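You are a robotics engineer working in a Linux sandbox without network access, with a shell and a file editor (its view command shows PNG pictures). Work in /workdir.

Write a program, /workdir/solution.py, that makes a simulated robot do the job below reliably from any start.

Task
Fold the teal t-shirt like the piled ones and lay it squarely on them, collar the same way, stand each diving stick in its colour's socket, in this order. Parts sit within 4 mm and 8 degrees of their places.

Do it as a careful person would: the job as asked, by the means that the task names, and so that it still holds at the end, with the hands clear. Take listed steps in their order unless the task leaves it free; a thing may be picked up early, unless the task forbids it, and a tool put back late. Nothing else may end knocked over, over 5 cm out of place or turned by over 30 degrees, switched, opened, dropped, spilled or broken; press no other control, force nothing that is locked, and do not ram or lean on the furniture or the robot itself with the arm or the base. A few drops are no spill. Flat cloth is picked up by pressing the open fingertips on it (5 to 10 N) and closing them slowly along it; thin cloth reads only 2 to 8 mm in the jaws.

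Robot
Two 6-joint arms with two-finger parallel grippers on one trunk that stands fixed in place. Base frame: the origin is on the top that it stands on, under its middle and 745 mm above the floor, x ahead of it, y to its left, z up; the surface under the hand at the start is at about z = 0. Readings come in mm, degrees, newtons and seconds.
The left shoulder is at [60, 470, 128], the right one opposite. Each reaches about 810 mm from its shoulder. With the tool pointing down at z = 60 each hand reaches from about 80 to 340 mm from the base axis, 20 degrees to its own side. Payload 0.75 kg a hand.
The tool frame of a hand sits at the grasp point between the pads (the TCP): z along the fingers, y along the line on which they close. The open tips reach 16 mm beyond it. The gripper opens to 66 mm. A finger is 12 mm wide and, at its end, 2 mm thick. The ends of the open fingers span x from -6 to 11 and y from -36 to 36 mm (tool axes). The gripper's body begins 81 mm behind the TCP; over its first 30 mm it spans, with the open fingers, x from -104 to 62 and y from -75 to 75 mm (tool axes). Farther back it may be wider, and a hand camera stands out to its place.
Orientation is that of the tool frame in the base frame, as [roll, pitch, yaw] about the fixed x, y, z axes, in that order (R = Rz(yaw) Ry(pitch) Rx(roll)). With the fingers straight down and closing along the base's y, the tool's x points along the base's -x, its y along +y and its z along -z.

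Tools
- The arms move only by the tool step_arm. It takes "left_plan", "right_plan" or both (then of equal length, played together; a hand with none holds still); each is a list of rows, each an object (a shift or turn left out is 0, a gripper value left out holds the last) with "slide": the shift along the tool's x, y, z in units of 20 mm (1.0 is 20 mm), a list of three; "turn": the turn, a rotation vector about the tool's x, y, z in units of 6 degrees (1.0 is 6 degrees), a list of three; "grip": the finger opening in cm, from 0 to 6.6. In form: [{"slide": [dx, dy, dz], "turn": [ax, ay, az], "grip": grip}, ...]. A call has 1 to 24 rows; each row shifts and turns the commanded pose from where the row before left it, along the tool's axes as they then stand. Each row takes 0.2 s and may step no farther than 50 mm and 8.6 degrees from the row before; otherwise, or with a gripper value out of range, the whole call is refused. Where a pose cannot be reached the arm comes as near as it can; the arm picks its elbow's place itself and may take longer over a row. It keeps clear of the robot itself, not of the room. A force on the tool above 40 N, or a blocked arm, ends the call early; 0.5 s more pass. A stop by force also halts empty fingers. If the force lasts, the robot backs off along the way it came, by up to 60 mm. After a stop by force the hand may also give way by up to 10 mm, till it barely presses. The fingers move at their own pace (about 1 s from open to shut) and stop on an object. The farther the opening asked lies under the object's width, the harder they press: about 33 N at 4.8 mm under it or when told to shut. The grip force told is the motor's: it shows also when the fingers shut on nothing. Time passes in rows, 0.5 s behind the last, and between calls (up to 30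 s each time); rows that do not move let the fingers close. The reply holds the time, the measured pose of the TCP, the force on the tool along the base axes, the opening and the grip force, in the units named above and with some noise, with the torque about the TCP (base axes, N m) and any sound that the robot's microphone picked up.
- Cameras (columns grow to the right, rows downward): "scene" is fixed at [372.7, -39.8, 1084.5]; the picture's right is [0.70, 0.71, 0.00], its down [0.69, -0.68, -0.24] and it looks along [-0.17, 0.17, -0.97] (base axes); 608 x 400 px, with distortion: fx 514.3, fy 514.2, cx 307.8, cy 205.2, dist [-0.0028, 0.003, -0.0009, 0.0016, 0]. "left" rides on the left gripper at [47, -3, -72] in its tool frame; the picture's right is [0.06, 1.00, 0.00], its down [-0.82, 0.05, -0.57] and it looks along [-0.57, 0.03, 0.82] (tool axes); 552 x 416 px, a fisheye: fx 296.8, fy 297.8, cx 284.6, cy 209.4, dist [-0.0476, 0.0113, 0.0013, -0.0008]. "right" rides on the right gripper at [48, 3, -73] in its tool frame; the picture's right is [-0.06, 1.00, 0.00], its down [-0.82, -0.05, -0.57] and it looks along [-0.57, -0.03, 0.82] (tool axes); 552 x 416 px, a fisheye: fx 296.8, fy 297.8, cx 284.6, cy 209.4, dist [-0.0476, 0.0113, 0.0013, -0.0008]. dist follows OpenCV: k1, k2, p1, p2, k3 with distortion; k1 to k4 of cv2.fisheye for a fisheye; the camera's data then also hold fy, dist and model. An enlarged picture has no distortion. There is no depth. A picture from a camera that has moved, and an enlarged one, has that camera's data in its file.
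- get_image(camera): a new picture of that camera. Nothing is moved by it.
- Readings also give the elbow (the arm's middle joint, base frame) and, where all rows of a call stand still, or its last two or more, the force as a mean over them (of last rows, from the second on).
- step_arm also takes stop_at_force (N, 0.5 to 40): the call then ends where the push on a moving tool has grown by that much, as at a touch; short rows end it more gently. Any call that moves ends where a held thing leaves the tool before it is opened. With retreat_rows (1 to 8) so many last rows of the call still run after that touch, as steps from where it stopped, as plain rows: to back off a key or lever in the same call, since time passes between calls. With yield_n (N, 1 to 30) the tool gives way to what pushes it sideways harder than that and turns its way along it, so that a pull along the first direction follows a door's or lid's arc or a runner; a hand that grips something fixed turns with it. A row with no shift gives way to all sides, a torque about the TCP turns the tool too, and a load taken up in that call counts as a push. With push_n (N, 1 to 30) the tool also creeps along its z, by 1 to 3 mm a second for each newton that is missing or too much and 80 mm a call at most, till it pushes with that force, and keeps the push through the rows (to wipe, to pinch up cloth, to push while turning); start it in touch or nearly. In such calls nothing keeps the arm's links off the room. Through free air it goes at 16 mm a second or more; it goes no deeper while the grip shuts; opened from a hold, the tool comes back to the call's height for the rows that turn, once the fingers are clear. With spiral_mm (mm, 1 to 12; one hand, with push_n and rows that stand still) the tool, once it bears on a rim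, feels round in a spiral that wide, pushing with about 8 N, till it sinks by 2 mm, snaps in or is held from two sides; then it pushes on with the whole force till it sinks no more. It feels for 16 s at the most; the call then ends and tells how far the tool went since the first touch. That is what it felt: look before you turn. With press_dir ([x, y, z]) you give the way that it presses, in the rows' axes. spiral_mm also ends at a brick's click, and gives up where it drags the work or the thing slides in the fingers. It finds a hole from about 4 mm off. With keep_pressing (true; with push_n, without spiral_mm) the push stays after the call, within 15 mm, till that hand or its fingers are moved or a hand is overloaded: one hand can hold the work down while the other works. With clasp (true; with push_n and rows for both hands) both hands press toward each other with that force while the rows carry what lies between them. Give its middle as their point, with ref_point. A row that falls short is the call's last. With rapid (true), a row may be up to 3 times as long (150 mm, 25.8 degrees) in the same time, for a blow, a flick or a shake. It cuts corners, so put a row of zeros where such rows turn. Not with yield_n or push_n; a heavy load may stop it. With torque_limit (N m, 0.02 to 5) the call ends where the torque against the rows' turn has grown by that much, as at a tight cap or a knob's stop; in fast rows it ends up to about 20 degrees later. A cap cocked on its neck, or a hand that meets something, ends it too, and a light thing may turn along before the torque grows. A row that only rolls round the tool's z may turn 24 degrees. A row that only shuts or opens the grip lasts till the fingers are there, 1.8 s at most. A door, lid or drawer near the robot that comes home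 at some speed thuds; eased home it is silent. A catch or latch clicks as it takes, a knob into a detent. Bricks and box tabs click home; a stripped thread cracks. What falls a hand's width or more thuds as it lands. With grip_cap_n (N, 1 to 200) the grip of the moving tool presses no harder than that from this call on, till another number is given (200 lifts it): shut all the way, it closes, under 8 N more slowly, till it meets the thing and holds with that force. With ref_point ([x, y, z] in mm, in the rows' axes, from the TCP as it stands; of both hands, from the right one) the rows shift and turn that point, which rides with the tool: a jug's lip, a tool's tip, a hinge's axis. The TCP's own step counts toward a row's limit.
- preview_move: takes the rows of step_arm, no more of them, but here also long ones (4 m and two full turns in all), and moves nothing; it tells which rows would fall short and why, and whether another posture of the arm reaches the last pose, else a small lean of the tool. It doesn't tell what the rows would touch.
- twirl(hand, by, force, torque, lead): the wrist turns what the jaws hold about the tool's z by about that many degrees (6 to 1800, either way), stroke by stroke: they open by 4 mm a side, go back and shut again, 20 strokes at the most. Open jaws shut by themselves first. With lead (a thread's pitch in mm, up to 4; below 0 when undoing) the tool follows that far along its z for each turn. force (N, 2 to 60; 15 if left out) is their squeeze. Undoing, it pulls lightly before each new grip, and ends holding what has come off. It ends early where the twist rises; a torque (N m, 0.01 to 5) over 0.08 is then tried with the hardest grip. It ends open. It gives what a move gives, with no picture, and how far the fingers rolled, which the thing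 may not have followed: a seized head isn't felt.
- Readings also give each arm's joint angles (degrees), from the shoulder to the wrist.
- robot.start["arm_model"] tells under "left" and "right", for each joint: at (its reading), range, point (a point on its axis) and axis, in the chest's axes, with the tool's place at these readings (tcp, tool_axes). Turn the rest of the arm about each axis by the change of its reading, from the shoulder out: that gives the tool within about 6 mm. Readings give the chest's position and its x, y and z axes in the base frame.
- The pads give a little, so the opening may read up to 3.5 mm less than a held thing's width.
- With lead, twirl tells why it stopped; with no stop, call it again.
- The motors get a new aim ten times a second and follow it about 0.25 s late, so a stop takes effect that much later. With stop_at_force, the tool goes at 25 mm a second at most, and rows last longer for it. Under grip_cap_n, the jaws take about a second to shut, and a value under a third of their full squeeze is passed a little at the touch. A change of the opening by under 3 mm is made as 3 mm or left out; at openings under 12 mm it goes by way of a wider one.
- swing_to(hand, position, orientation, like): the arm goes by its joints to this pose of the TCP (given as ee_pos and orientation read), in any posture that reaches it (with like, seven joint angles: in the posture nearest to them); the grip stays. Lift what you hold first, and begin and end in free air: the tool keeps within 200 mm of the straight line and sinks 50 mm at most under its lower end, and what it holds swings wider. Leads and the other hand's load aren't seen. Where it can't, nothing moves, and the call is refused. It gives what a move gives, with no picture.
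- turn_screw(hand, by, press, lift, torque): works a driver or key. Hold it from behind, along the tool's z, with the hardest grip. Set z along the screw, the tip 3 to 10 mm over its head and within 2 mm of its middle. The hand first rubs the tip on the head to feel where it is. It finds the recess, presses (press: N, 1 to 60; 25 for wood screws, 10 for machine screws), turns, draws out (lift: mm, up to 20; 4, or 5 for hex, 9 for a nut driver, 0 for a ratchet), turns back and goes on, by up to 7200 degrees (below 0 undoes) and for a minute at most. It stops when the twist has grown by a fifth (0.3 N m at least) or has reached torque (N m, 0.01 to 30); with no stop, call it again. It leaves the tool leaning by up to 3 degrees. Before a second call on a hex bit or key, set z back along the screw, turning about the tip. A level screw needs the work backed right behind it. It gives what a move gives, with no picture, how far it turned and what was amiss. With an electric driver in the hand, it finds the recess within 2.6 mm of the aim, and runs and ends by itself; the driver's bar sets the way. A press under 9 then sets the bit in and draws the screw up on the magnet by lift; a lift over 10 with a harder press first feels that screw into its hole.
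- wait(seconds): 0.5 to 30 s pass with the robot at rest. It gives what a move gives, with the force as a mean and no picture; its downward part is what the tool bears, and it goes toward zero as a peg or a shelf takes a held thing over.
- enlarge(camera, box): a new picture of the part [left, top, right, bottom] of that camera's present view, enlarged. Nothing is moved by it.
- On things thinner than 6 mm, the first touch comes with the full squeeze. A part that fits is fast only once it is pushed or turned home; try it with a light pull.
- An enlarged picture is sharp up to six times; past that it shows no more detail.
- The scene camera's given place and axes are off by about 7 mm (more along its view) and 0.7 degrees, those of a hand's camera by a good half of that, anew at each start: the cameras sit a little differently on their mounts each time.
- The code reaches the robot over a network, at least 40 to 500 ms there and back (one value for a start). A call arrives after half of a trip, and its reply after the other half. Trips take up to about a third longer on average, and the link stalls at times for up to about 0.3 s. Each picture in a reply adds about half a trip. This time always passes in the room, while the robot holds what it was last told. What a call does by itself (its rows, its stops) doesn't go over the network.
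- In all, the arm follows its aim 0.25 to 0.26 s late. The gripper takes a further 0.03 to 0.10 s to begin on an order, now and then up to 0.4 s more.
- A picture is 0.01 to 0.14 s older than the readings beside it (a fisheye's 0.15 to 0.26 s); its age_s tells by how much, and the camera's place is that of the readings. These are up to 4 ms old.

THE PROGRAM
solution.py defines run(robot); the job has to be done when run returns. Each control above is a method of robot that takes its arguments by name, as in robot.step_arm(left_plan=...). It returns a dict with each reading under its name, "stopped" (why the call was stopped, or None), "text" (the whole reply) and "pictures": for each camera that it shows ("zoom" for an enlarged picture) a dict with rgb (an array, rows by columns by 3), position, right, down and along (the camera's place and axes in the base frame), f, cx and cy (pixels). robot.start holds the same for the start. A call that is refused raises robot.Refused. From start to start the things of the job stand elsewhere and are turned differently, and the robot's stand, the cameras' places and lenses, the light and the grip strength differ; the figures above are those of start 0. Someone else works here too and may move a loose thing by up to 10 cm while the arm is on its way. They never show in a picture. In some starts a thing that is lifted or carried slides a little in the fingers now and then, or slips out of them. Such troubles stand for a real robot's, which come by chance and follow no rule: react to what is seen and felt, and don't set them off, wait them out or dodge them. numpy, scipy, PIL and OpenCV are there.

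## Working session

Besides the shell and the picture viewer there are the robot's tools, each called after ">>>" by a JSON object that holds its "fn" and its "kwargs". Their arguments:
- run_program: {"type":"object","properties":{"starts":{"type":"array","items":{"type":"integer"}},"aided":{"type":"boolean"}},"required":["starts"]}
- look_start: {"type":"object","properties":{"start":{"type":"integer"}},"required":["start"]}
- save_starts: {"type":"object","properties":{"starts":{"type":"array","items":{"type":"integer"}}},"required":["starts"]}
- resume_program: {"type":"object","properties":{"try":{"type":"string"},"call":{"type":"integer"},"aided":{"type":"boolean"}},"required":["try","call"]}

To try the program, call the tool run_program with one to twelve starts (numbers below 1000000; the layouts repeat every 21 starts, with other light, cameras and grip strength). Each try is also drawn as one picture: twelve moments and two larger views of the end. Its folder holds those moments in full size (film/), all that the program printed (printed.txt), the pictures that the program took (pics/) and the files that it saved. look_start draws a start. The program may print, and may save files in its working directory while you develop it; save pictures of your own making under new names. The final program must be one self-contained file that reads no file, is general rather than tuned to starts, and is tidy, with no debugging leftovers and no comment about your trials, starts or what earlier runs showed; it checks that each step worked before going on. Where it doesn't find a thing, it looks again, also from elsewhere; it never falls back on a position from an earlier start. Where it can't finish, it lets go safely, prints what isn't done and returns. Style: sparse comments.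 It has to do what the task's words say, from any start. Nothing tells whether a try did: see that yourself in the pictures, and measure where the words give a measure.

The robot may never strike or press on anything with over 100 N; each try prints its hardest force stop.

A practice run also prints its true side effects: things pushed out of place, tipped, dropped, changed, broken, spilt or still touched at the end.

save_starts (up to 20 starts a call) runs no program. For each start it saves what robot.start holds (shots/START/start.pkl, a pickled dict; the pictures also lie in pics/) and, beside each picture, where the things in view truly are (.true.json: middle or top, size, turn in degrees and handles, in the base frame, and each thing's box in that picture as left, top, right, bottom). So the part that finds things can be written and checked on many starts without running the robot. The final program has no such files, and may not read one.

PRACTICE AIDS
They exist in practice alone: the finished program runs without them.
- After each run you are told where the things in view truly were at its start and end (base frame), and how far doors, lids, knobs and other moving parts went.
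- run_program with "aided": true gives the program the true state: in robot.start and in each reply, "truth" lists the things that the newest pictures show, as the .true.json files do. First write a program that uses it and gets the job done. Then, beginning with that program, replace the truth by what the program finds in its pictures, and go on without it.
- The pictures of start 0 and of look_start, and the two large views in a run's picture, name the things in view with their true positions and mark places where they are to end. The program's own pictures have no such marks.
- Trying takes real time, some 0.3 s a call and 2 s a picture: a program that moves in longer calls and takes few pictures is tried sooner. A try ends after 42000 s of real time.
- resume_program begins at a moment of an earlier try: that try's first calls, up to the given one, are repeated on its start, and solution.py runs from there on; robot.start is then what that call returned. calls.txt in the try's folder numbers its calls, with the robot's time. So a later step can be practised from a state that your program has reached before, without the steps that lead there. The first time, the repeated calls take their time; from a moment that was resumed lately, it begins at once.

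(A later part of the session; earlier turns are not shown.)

View /tmp/b.png

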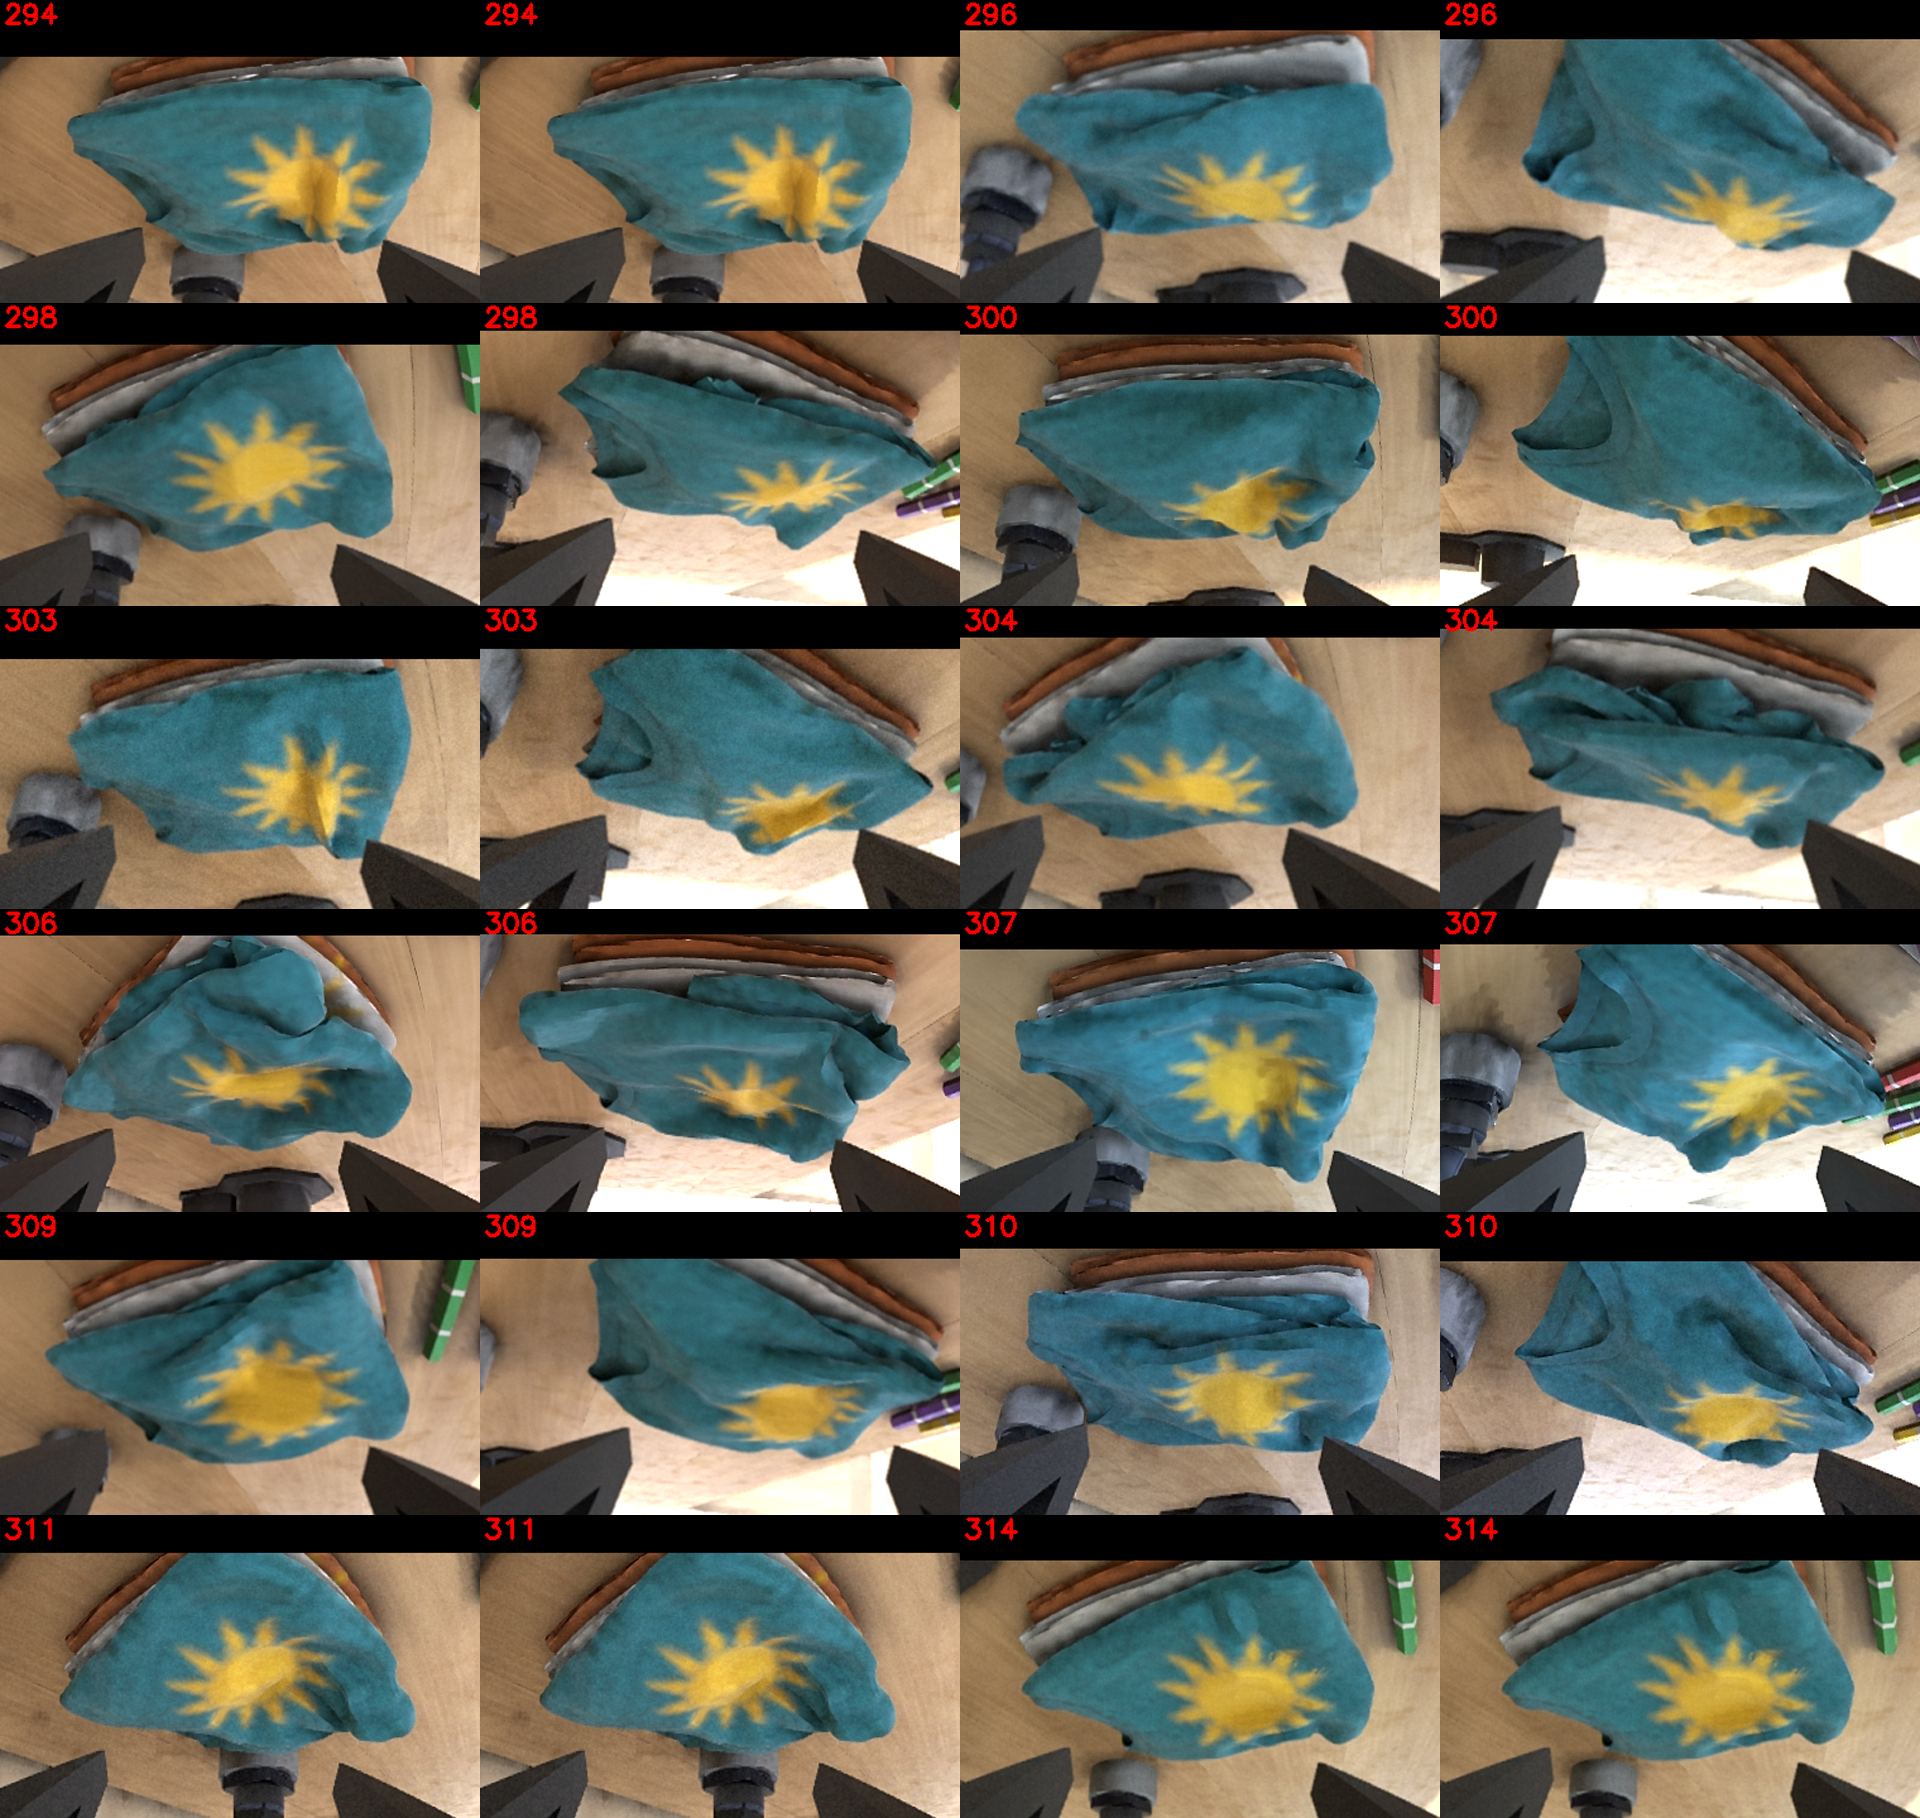

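```bash
cd /workdir/dev; python seq2.py /tmp/c.png 028 296 304 306 310 303 311; cat seq2.py | head -30
```

```text
"""seq2.py OUT RUN starts.. : top views from the flat state to the result, in the body's frame"""
import sys,glob,re,pickle,ast; sys.path.insert(0,'/workdir/dev')
from sol import *
def crop(rgb,F,s0,s1,W,step):
    g=np.stack(np.meshgrid(np.arange(s0,s1,step)[::-1],np.arange(-W,W,step)[::-1],indexing='ij'),-1)
    px=((F.origin+g@F.axes-DESK.low)/2).astype(np.float32)
    return np.clip(cv2.remap(rgb,px[...,::-1].copy(),None,cv2.INTER_CUBIC)*1.5,0,255).astype(np.uint8)[...,::-1].copy()
rows=[]
for k in sys.argv[3:]:
    d=f'/workdir/runs/{sys.argv[2]}_start{k}'; L=open(d+'/log.txt').read().splitlines(); ims=[]; tag=None; body=None
    for i,l in enumerate(L):
        m=re.search(r'\] pile (\[.*?\]) (\S+) (\S+)',l)
        if m: c,a,ln=vec(ast.literal_eval(m[1])),float(m[2]),float(m[3]); pile=Frame(c+bearing(a)*(ln/2+5-PILE_LENGTH),a)
        if '] survey' in l and '] pile' not in L[i+1]:
            rgb,o,t,z=pickle.load(open(f'{d}/s{int(l[1:].split()[0]):03d}.pkl','rb')); last=rgb
            if body is not None and tag in('FOLD','HALF','NEAR'):
                if tag=='NEAR': body=near
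                ims.append(crop(rgb,body,-30,470,150 if len(ims)>1 else 220,1.6)); cv2.putText(ims[-1],tag,(2,12),0,.45,(0,0,255),1)
            if tag=='TRAN':
                ims.append(crop(rgb,Frame(pile.place(428,0),pile.angle+180),-30,470,150,1.6)); cv2.putText(ims[-1],tag,(2,12),0,.45,(0,0,255),1); tag=None; body=None
        m=re.search(r'\] NEARER .* to (\[.*?\]) (\S+)',l)
        if m: near=Frame(ast.literal_eval(m[1]),float(m[2]))
        m=re.search(r'\]   body (\[.*?\]) (\S+)',l)
        if m: body=Frame(ast.literal_eval(m[1]),float(m[2])); ims=[crop(last,body,-30,470,250,1.6)]; cv2.putText(ims[-1],k,(2,16),0,.6,(0,0,255),2); tag=None
        m=re.search(r'\] (FOLD|HALF|TRANSFER|NEARER|HEM|DRAW)',l)
        if m: tag=m[1][:4]
    rows.append(np.hstack(ims))
W=max(r.shape[1] for r in rows)
cv2.imwrite(sys.argv[1],np.vstack([np.pad(r,((0,0),(0,W-r.shape[1]),(0,0))) for r in rows]))
```

View /tmp/c.png

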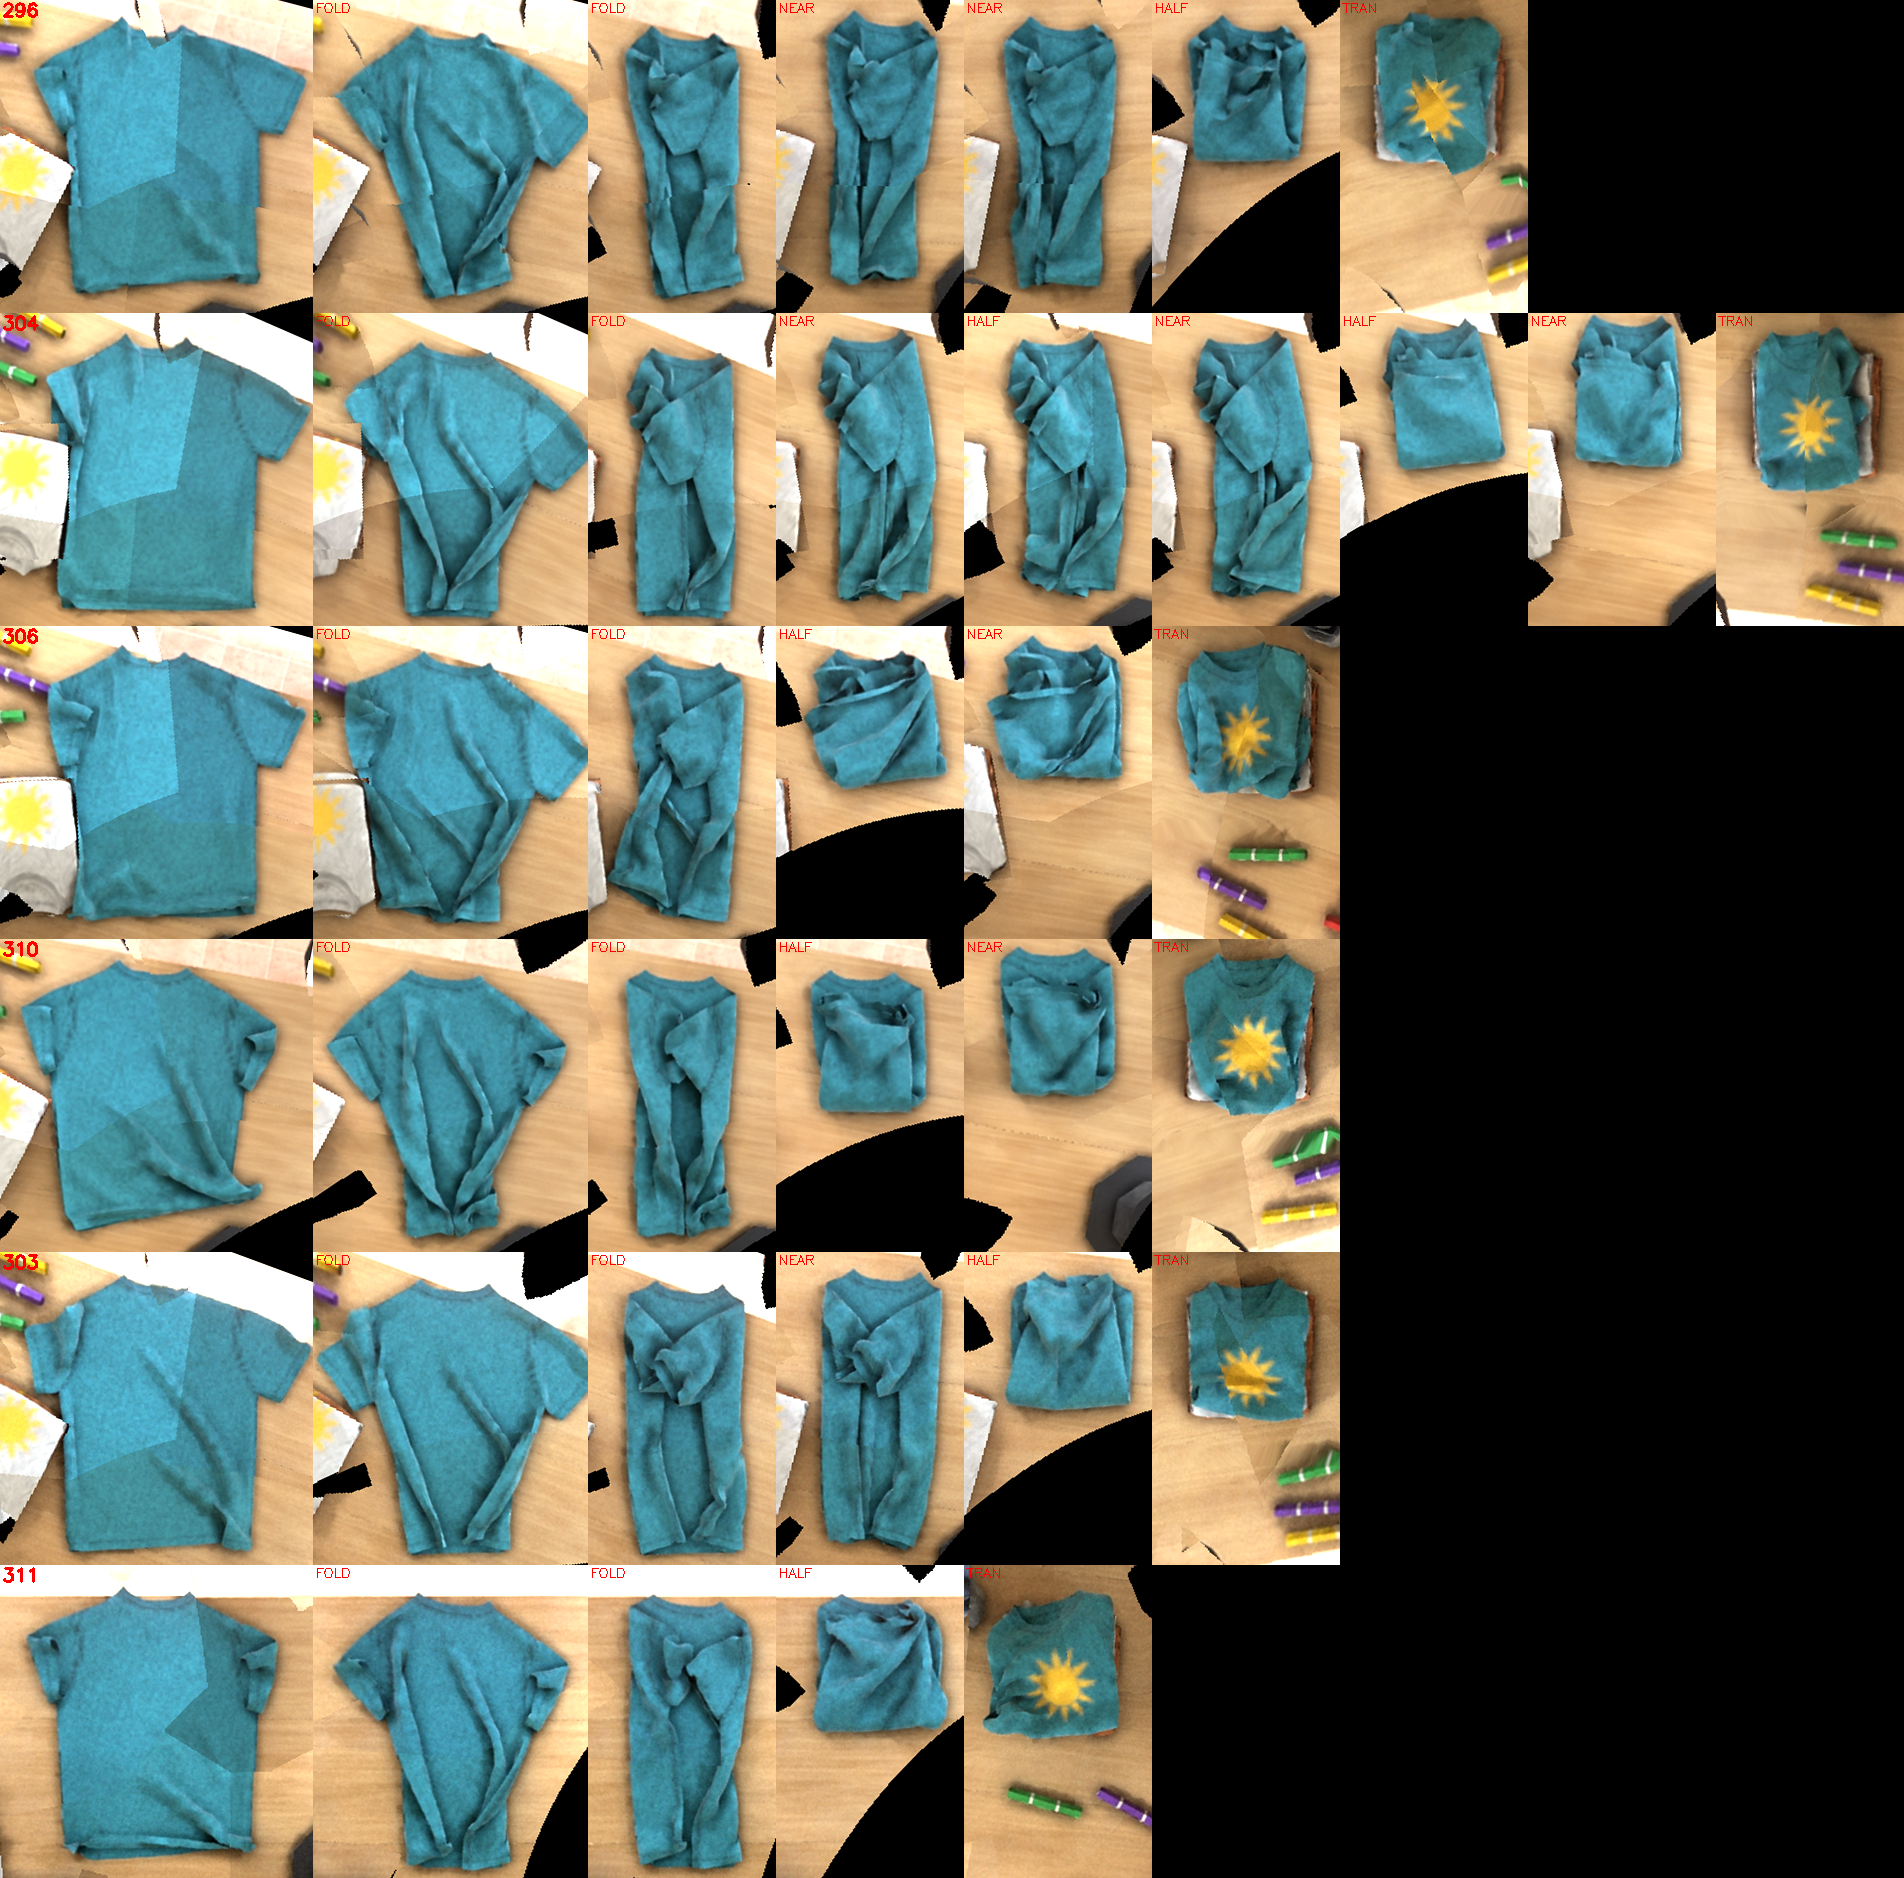

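```bash
cd /workdir; for k in 296 304 306 310 303 311; do echo == $k; grep -E "\] (lane|HEM|FETCH|DRAW|DIAG|NEARER|HALF|TRANSFER|UPSET|  body|collar|  grips)" runs/028_start$k/log.txt | cut -c1-230; done
```

```text
== 296
[43 t=66.9 r=109] lane [170.0, -350.0] 18.0 edge 560.0 [21, -9, -9, -12, -4, -13, 45, -20, 45, 39, 126, 63]
[43 t=66.9 r=110] DRAW OUT right [398.9, -518.8] -66.2 lead None collar 3.3271136 [0, 0] over False flipped False
[55 t=90.5 r=433] DIAGONAL [442.3, -62.0] [333.2, -492.5] 403.1
[74 t=121.4 r=671] collar None 5.5528073 square 35.8 area 81504.0
[74 t=121.4 r=671] FETCH [123.3, -214.0] [8.7, 18.0] to [132.0, -196.0] 0.0
[87 t=139.9 r=754] HEM [111.4, -199.7] [278.2, -450.0] 300.8 half 133.3
[109 t=180.8 r=1009] collar (array([ 569.26222604, -227.22475227]), 10.003070665705657, np.float64(415.627089470725), np.float64(16.954616626877524)) 4.3511715 square 17.4 area 130580.0
[109 t=180.8 r=1009]   body [155.2, -335.4] 14.6 reach [-32.6] (np.float64(-5.388073159611281), np.float64(-25.958365924082386)) face up False
[150 t=236.7 r=1434] NEARER [19.5, 36.5] [25.7, -67.7] 42.5 to [79.7, -261.5] 3.3 [37, 12, 23, 20, 3, 0, 15, 10]
[162 t=256.8 r=1551] NEARER [22.0, 26.5] [68.1, -27.4] 22.0 to [70.8, -241.0] -2.8 [54, 9, 8, 12, 16, 8, 17, 35]
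[173 t=271.7 r=1660] HALF [22.2, 18.8] [55.4, -39.8] to [376.8, 380.2] shift -1.6
[194 t=311.6 r=1894] TRANSFER size 223.9 187.4 angle -3.1
[194 t=311.6 r=1894]   grips [-201.9, -194.2] [60.0, -53.8] free [195.9, 188.2] start -25
[194 t=311.6 r=1895]   grips [-201.9, -194.2] [60.0, -53.8] free [195.9, 188.2] start -5
[194 t=311.6 r=1897]   grips [-201.9, -194.2] [60.0, -53.8] free [195.9, 188.2] start 15
[194 t=311.6 r=1898]   grips [-201.9, -194.2] [60.0, -53.8] free [195.9, 188.2] start -25
[201 t=330.6 r=2013]   grips [-197.5, -190.1] [53.9, -50.2] free [191.5, 184.1] start -25
== 304
[45 t=78.7 r=115] lane [170.0, -350.0] 21.0 edge 568.0 [20, 3, -9, 8, 2, -1, 47, -9, 17, 21, 127, 56]
[45 t=78.7 r=116] DRAW OUT right [386.2, -513.1] -62.2 lead None collar 3.2400985 [0, 0] over False flipped False
[57 t=104.4 r=408] DIAGONAL [498.2, -76.0] [361.3, -502.5] 403.7
[76 t=139.7 r=622] collar None 6.151244 square 37.1 area 83400.0
[76 t=139.7 r=622] HEM [104.2, -221.3] [282.9, -457.7] 296.4 half 137.2
[100 t=190.7 r=939] collar (array([ 564.09061934, -176.64444438]), 22.440339390955746, np.float64(427.61553305974854), np.float64(24.195767734555577)) 2.6176143 square 23.5 area 133856.0
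[100 t=190.7 r=939]   body [171.9, -348.1] 23.6 reach [-16.4] (np.float64(-19.508496808229097), np.float64(14.488124075604674)) face up False
[144 t=261.7 r=1514] NEARER [23.5, 19.6] [58.5, -43.9] 31.8 to [123.7, -307.0] 14.9 [29, 1, 34, 60, -7, 13, -8, 31]
[156 t=283.9 r=1650] HALF [19.3, 32.3] [27.6, -73.3] to [379.7, 366.7] shift 18.0
[175 t=326.9 r=2100] UPSET the fingers did not take the cloth
[182 t=337.9 r=2110] NEARER [51.7, 33.4] [85.8, -11.8] 39.3 to [121.5, -306.2] 14.4 [32, 1, 41, 66, -2, 14, -3, 38]
[195 t=359.6 r=2224] HALF [30.6, 35.4] [23.4, -73.5] to [368.4, 363.6] shift 16.8
[213 t=396.8 r=2423] NEARER [214.1, 227.2] [36.5, -89.3] 30.3 to [89.8, -288.8] 11.4 [11, 16, 242, 220, 148, 15, 35, 26]
[230 t=424.6 r=2528] TRANSFER size 236.7 172.8 angle -1.0
[230 t=424.6 r=2528]   grips [-207.8, -213.7] [57.6, -54.7] free [201.8, 207.7] start -25
[230 t=424.6 r=2530]   grips [-207.8, -213.7] [57.6, -54.7] free [201.8, 207.7] start -5
[230 t=424.6 r=2531]   grips [-207.8, -213.7] [57.6, -54.7] free [201.8, 207.7] start 15
[230 t=424.6 r=2533]   grips [-207.8, -213.7] [57.6, -54.7] free [201.8, 207.7] start -25
[237 t=444.1 r=2610]   grips [-209.4, -209.5] [44.5, -54.2] free [203.4, 203.5] start -25
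== 306
[43 t=76.6 r=116] lane [170.0, -320.0] 18.0 edge 564.0 [50, 19, -18, 12, 13, -9, 49, -23, 2, 46, 102, 63]
[43 t=76.6 r=117] DRAW OUT right [341.9, -469.1] -70.2 lead None collar 3.5700684 [0, 0] over False flipped False
[55 t=103.5 r=427] DIAGONAL [442.7, -80.4] [323.5, -510.0] 407.1
[74 t=139.0 r=660] collar None 4.885496 square 44.0 area 80744.0
[74 t=139.0 r=660] FETCH [68.0, -261.2] [104.0, 129.2] to [172.0, -132.0] 42.0
[87 t=162.9 r=817] HEM [171.2, -137.4] [217.7, -417.0] 283.4 half 136.7
[110 t=210.1 r=1156] collar (array([ 569.97480101, -196.89961623]), 13.646272046747482, np.float64(420.4120791518258), np.float64(16.797625583989372)) 3.3701334 square 17.1 area 128828.0
[110 t=210.1 r=1156]   body [158.0, -313.1] 15.7 reach [-8.9] (np.float64(-21.47562884212391), np.float64(-2.0485429351325593)) face up False
[156 t=284.9 r=1704] HALF [61.7, 26.1] [78.3, -43.1] to [337.3, 372.9] shift -11.1
[172 t=324.7 r=2054] NEARER [229.8, 243.7] [41.4, -81.3] 41.5 to [81.2, -280.1] 9.5 [12, 17, 256, 227, 155, 16, 50, 20]
[187 t=350.9 r=2182] TRANSFER size 219.9 215.1 angle -2.4
[187 t=350.9 r=2182]   grips [-197.2, -191.1] [54.8, -53.8] free [191.2, 185.1] start -25
[187 t=350.9 r=2184]   grips [-197.2, -191.1] [54.8, -53.8] free [191.2, 185.1] start -5
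[187 t=350.9 r=2186]   grips [-197.2, -191.1] [54.8, -53.8] free [191.2, 185.1] start 15
[187 t=350.9 r=2188]   grips [-197.2, -191.1] [54.8, -53.8] free [191.2, 185.1] start -25
[194 t=371.2 r=2267]   grips [-193.5, -186.5] [47.2, -51.2] free [187.5, 180.5] start -25
== 310
[45 t=84.8 r=125] lane [170.0, -320.0] 18.0 edge 566.0 [50, 19, 20, 12, 12, -7, 51, 6, 2, 44, 102, 63]
[45 t=84.8 r=125] DRAW OUT right [435.1, -502.2] -47.4 lead None collar 3.2675633 [0, 0] over False flipped False
[57 t=111.1 r=434] DIAGONAL [454.0, -114.7] [355.5, -529.5] 386.4
[76 t=148.8 r=667] collar None 4.7929287 square 41.4 area 86028.0
[76 t=148.8 r=667] HEM [84.7, -229.6] [271.9, -442.0] 283.1 half 130.6
[99 t=202.8 r=1035] collar (array([ 554.90377633, -228.92607143]), 6.099007701077904, np.float64(393.12103707651636), np.float64(13.24740730854381)) 2.4466205 square 21.4 area 122456.0
[99 t=202.8 r=1035]   body [134.6, -309.6] 10.9 reach [-15.5] (np.float64(22.114007282334683), np.float64(-17.87409752339522)) face up False
[137 t=267.2 r=1492] HALF [20.6, 34.3] [44.4, -57.7] to [378.4, 364.7] shift 3.3
[152 t=308.4 r=1844] NEARER [221.6, 225.9] [42.5, -75.4] 28.0 to [21.0, -318.5] 11.0 [39, 45, 248, 152, 75, 90, 96, 20]
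[167 t=339.2 r=1988] TRANSFER size 239.5 176.1 angle 4.6
[167 t=339.2 r=1988]   grips [-208.0, -211.3] [53.2, -47.0] free [202.0, 205.3] start -25
[167 t=339.2 r=1990]   grips [-208.0, -211.3] [53.2, -47.0] free [202.0, 205.3] start -5
[167 t=339.2 r=1992]   grips [-208.0, -211.3] [53.2, -47.0] free [202.0, 205.3] start 15
[167 t=339.2 r=1993]   grips [-208.0, -211.3] [53.2, -47.0] free [202.0, 205.3] start -25
[174 t=362.0 r=2102]   grips [-203.8, -205.1] [45.9, -43.0] free [197.8, 199.1] start -25
== 303
[43 t=69.1 r=111] lane [170.0, -340.0] 21.0 edge 566.0 [30, 12, 1, 16, 11, -3, 45, -11, 28, 40, 119, 56]
[43 t=69.1 r=112] DRAW OUT right [397.6, -423.6] -67.0 lead None collar 3.4990659 [0, 0] over False flipped False
[55 t=92.5 r=398] DIAGONAL [430.8, -118.0] [340.4, -545.1] 393.3
[74 t=125.8 r=614] collar None 5.1565313 square 35.7 area 79772.0
[74 t=125.8 r=614] FETCH [118.7, -212.9] [13.3, 24.9] to [132.0, -188.0] 0.0
[87 t=144.6 r=706] HEM [106.0, -196.1] [264.0, -450.0] 299.0 half 136.1
[111 t=189.5 r=986] collar (array([ 578.11064842, -181.22161982]), 18.614941310553036, np.float64(433.3169006752005), np.float64(21.08602552744407)) 3.771297 square 20.9 area 137388.0
[111 t=189.5 r=986]   body [176.6, -329.4] 20.3 reach [-13.8] (np.float64(-1.7570321204090078), np.float64(4.106444371144676)) face up False
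[148 t=242.5 r=1358] NEARER [13.5, 15.8] [65.0, -59.8] 13.0 to [92.9, -256.1] 6.7 [42, 26, 31, 22, 10, 13, 18, 11]
[159 t=261.7 r=1467] HALF [11.6, 2.1] [69.8, -32.5] to [387.4, 396.9] shift -13.0
[179 t=306.9 r=1798] TRANSFER size 220.7 197.5 angle -2.1
[179 t=306.9 r=1798]   grips [-194.4, -191.1] [54.4, -50.2] free [188.4, 185.1] start -25
[179 t=306.9 r=1800]   grips [-194.4, -191.1] [54.4, -50.2] free [188.4, 185.1] start -5
[179 t=306.9 r=1801]   grips [-194.4, -191.1] [54.4, -50.2] free [188.4, 185.1] start 15
[179 t=306.9 r=1803]   grips [-194.4, -191.1] [54.4, -50.2] free [188.4, 185.1] start -25
[186 t=327.6 r=1910]   grips [-191.6, -177.6] [48.2, -51.5] free [185.6, 171.6] start -25
== 311
[46 t=74.2 r=129] lane [90.0, -160.0] 0.0 edge 508.0 [215, 165, 184, 73, 47, 13, 128, 101, 143, 92, 36, 25]
[46 t=74.2 r=129] DRAW OUT right [395.3, -162.1] -46.6 lead None collar 3.138337 [0, 0] over False flipped False
[58 t=98.3 r=442] DIAGONAL [396.9, -114.3] [281.3, -536.5] 396.6
[80 t=132.2 r=629] collar None 4.870568 square 59.4 area 86172.0
[80 t=132.2 r=629] HEM [129.3, -184.0] [366.3, -324.0] 275.2 half 128.0
[104 t=174.5 r=895] collar (array([ 512.97642883, -155.51119519]), -3.0175463951678196, np.float64(411.2655739966596), np.float64(-0.17098488135422463)) 2.1041892 square -1.3 area 130528.0
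[104 t=174.5 r=895]   body [85.1, -147.1] -1.1 reach [144.1] (np.float64(184.94127182709485), np.float64(67.89534807835605)) face up False
[146 t=237.9 r=1315] HALF [16.7, 13.8] [53.1, -61.6] to [382.3, 385.2] shift 3.0
[164 t=274.8 r=1514] TRANSFER size 218.0 211.1 angle 3.8
[164 t=274.8 r=1514]   grips [-190.5, -191.9] [57.3, -57.8] free [184.5, 185.9] start -25
[164 t=274.8 r=1516]   grips [-190.5, -191.9] [57.3, -57.8] free [184.5, 185.9] start -5
[164 t=274.8 r=1518]   grips [-190.5, -191.9] [57.3, -57.8] free [184.5, 185.9] start 15
[164 t=274.8 r=1520]   grips [-190.5, -191.9] [57.3, -57.8] free [184.5, 185.9] start -25
[171 t=295.7 r=1634]   grips [-189.5, -185.8] [49.6, -57.9] free [183.5, 179.8] start -25
```

```bash
cd /workdir/dev; sed -n 228,247p src/e_shirt.py; cat src/z_main.py; grep -n "TIME_LIMIT\|deadline\|started" src/*.py | cut -c1-170; cd /workdir; grep -h -E "\] collar \(" runs/02[78]_start*/log.txt | sed -E 's/np.float64//g; s/array//g' | awk '{print}' | cut -c1-200; for d in runs/028_start* runs/027_start*; do echo $d $(grep -E "  sides" $d/log.txt | head -1 | cut -d']' -f2 | cut -c1-70); done
```

```text
        middle, square = (hem[0] + hem[1]) / 2, heading(hem[0] - hem[1]) - 90
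        collar = find_collar(self.shirt, 150, 4.6, Frame(middle + bearing(square) * (LENGTH - 10), square), 75, 18)
        self.rig.log('collar', collar and (collar.origin, collar.angle, norm(collar.origin - middle), heading(collar.origin - middle)), find_collar.best, 'square', square, 'area', self.shirt.area)  #D
        if collar is None or self.shirt.area < FLAT_AREA or norm(collar.origin - middle) < LENGTH - 48:
            return None
        axis = heading(collar.origin - middle)
        if (max(abs(wrap(a - axis)) for a in (square, collar.angle)) > skew
                or abs(Frame(middle, axis).local(self.shirt.middle)[1]) > 26):
            return None
        angle = axis + wrap(collar.angle - axis) / 3
        return Frame(collar.origin - bearing(angle) * LENGTH, angle)

    def hidden_neck(self):
        """A shirt that was hung from its neck and a sleeve, as if from its hem, lies to the side of the neck."""
        s, w = self.lane.local(self.shirt.outline).T
        near, far = (w[np.argsort(np.abs(s - x))[:12]] for x in (40, 170))
        drift = (far.max() + far.min() - near.max() - near.min()) / 2
        self.rig.log('  drift', drift)  #D
        return self.corners_toward(self.lane, -1)[int(drift < 0)] if abs(drift) > 17 else None



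# ---------------------------------------------------------------- the job

def stand_clear(rig):
    """Open the fingers and take both hands out of the way."""
    for hand in ("right", "left"):
        p, frame = rig.pose(hand)
        if rig.width(hand) < 30:
            rig.grip([hand], 40, 1)
        rig.move(**{hand: [(at(p, max(p[2], 240)), frame), park(rig, hand)]})


def run(robot):
    rig, marks, shirt = Rig(robot), {}, None
    for part in ("t-shirt", "diving sticks"):
        if part != "t-shirt" and TUNING: break  #D
        try:
            marks = marks or calibrate(rig)
            if part == "t-shirt":
                shirt = ShirtJob(rig, marks)
                shirt.run()
            else:
                StickJob(rig, marks, shirt and shirt.pile).run()
        except (Trouble, robot.Refused) as trouble:
            rig.log('TROUBLE', trouble)  #D
            print(f"Not done ({part}): {trouble}")
        except Exception as e:  #D
            import traceback; rig.log(traceback.format_exc()); print('EXC', repr(e)[:100], [(x.name, x.lineno) for x in traceback.extract_tb(e.__traceback__)][-2:])  #D
        stand_clear(rig)
    rig.log('END', [(n, t.get('centre'), t.get('tilt')) for n, t in rig.truth.items()])  #D
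src/a_core.py:370:        self.robot, self.last, self.started = robot, robot.start, time.time()
src/e_shirt.py:35:        self.deadline = rig.started + TIME_ALLOWED
src/e_shirt.py:249:        return (self.deadline - time.time()) / TIME_TO_FOLD
src/f_sticks.py:5:GRIP_FROM_MIDDLE, STICK_OPENING, BORE, TIME_LIMIT = 42.0, 36.0, 10.6, 41000.0
src/f_sticks.py:6:TIME_LIMIT = 11200.0  #D
src/f_sticks.py:341:                if time.time() < self.rig.started + TIME_LIMIT:
[158 t=293.2 r=1780] collar (([ 535.97987512, -138.66699362]), 0.9421416749306912, (428.7419715852978), (2.2013726232325705)) 2.204299 square 0.3 area 139568.0
[76 t=148.6 r=667] collar (([480.03550193, -38.27792086]), 53.83596069501897, (416.92217601572), (46.94174511932547)) 4.5291576 square 39.2 area 89012.0
[101 t=203.1 r=1016] collar (([ 557.65447067, -197.78148501]), -2.269376996762012, (417.20631735831597), (1.3285345076156039)) 2.5463078 square 2.5 area 138192.0
[80 t=141.3 r=685] collar (([399.2584951 , 134.82319653]), 50.56562308936364, (404.7341480640402), (66.76030873028154)) 4.576293 square 60.7 area 87468.0
[103 t=189.2 r=1017] collar (([ 528.98497588, -198.9070588 ]), -2.409016251200738, (414.6666951009259), (-0.5438181668771104)) 1.8837498 square -1.2 area 137528.0
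[70 t=125.0 r=631] collar (([479.16165891,  74.32197319]), 55.56833132693672, (408.84263854631615), (58.83943807393194)) 4.0258856 square 49.6 area 85872.0
[95 t=171.0 r=922] collar (([ 551.39193511, -102.41759158]), 18.186242159346577, (427.39609388654446), (22.20766470259454)) 2.530328 square 21.6 area 140796.0
[98 t=167.2 r=956] collar (([ 575.87660348, -165.48840908]), 17.639747035030595, (427.52364794532195), (19.53037944094711)) 3.2105727 square 19.7 area 140928.0
[96 t=164.9 r=918] collar (([ 541.90040074, -189.33259117]), -5.720461700301491, (419.49126534546224), (-2.804011460539133)) 2.3977404 square -0.8 area 137436.0
[99 t=194.1 r=913] collar (([546.39280712, -77.56495241]), 22.647750045343475, (415.9285622006721), (23.524878536836713)) 2.539238 square 22.0 area 141584.0
[98 t=213.4 r=1033] collar (([ 528.18768335, -192.04622826]), -6.565417859556087, (397.5557332353309), (-1.9003353384075896)) 2.417321 square 1.5 area 129252.0
[99 t=167.1 r=847] collar (([ 568.21232325, -179.91458213]), 15.596385775081355, (420.4548723668939), (19.277150990693563)) 2.0679052 square 20.3 area 135768.0
[102 t=194.5 r=1001] collar (([ 504.83576706, -190.4097074 ]), -7.970646612450224, (410.2777629497746), (-4.892806107350986)) 2.3773494 square 2.6 area 133184.0
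[74 t=147.4 r=655] collar (([460.45634117,  -8.26949336]), 57.09813074963751, (385.7503584243426), (52.026924432234345)) 4.446566 square 48.9 area 79196.0
[97 t=199.2 r=970] collar (([ 544.35122998, -141.81942546]), 17.352389421337875, (396.9863390216889), (20.85132502006294)) 2.810867 square 24.2 area 132140.0
[101 t=208.7 r=1121] collar (([ 548.75587488, -203.64577899]), 9.721661410791441, (394.42321075300583), (13.740960654759247)) 2.4919467 square 19.2 area 135876.0
[102 t=184.0 r=942] collar (([ 526.94104422, -169.60183978]), -4.773115463388455, (425.6094821923527), (-1.7090030440589128)) 2.304988 square -0.0 area 137444.0
[109 t=180.8 r=1009] collar (([ 569.26222604, -227.22475227]), 10.003070665705657, (415.627089470725), (16.954616626877524)) 4.3511715 square 17.4 area 130580.0
[98 t=162.7 r=883] collar (([ 538.97370542, -179.34064328]), -3.1871483213838214, (423.166561152616), (-1.1731359310265952)) 2.4814076 square -1.6 area 138804.0
[98 t=165.6 r=989] collar (([ 576.3930574 , -158.08699458]), 16.36616436213973, (423.99066496377196), (20.2259982248953)) 3.3558831 square 18.8 area 139532.0
[111 t=189.5 r=986] collar (([ 578.11064842, -181.22161982]), 18.614941310553036, (433.3169006752005), (21.08602552744407)) 3.771297 square 20.9 area 137388.0
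[100 t=190.7 r=939] collar (([ 564.09061934, -176.64444438]), 22.440339390955746, (427.61553305974854), (24.195767734555577)) 2.6176143 square 23.5 area 133856.0
[110 t=210.1 r=1156] collar (([ 569.97480101, -196.89961623]), 13.646272046747482, (420.4120791518258), (16.797625583989372)) 3.3701334 square 17.1 area 128828.0
[102 t=167.8 r=995] collar (([ 540.94918113, -175.63793181]), -4.431328369746255, (427.31663379302665), (-2.099365768190896)) 1.8937626 square 0.8 area 140716.0
[103 t=183.6 r=998] collar (([ 520.98683502, -143.68973476]), 2.2550245042653922, (421.12992911703043), (4.937254749216452)) 1.8101232 square -0.3 area 142960.0
[99 t=202.8 r=1035] collar (([ 554.90377633, -228.92607143]), 6.099007701077904, (393.12103707651636), (13.24740730854381)) 2.4466205 square 21.4 area 122456.0
[104 t=174.5 r=895] collar (([ 512.97642883, -155.51119519]), -3.0175463951678196, (411.2655739966596), (-0.17098488135422463)) 2.1041892 square -1.3 area 130528.0
[104 t=167.2 r=886] collar (([ 526.98774736, -145.01952751]), -2.175475128700368, (425.19730303496345), (1.0435097576936245)) 1.9738828 square 1.4 area 138940.0
runs/028_start294 sides [(74, -81), (76, -80), (80, -81), (82, -102), (139, -129), (2
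runs/028_start296 sides [(42, -93), (54, -90), (72, -92), (85, -114), (101, -177), (1
runs/028_start298 sides [(82, -71), (84, -70), (89, -78), (90, -100), (96, -181), (15
runs/028_start300 sides [(69, -87), (69, -89), (88, -94), (104, -96), (133, -161), (1
runs/028_start303 sides [(71, -94), (79, -96), (84, -112), (96, -127), (113, -189), (
runs/028_start304 sides [(71, -75), (75, -76), (77, -92), (80, -114), (92, -197), (13
runs/028_start306 sides [(110, -77), (117, -75), (123, -94), (125, -118), (136, -188)
runs/028_start307 sides [(73, -87), (79, -82), (86, -91), (92, -115), (148, -153), (1
runs/028_start309 sides [(74, -81), (78, -92), (82, -102), (91, -108), (151, -166), (
runs/028_start310 sides [(68, -74), (71, -72), (76, -76), (94, -99), (128, -137), (16
runs/028_start311 sides [(68, -94), (72, -89), (75, -97), (82, -118), (97, -146), (15
runs/028_start314 sides [(68, -76), (76, -76), (80, -79), (83, -109), (104, -194), (1
runs/027_start273 sides [(57, -80), (61, -80), (64, -82), (66, -93), (83, -178), (136
runs/027_start274 sides [(81, -81), (110, -79), (122, -81), (134, -91), (163, -176),
runs/027_start276 sides [(64, -61), (65, -60), (66, -63), (67, -90), (75, -194), (128
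runs/027_start278 sides [(55, -78), (61, -71), (67, -80), (74, -108), (88, -190), (19
runs/027_start279 sides [(59, -64), (63, -64), (65, -80), (69, -158), (79, -217), (13
runs/027_start281 sides [(54, -78), (59, -73), (63, -78), (66, -109), (141, -139), (1
runs/027_start284 sides [(78, -69), (75, -70), (71, -71), (90, -79), (168, -183), (20
runs/027_start287 sides [(71, -87), (72, -74), (75, -71), (76, -95), (117, -133), (17
runs/027_start289 sides [(56, -70), (60, -72), (65, -71), (64, -92), (80, -190), (127
runs/027_start290 sides [(68, -54), (73, -59), (74, -58), (78, -92), (139, -137), (19
runs/027_start291 sides [(69, -63), (67, -64), (67, -64), (66, -143), (98, -204), (15
runs/027_start292 sides [(83, -27), (90, -46), (87, -55), (78, -139), (155, -204), (1
```

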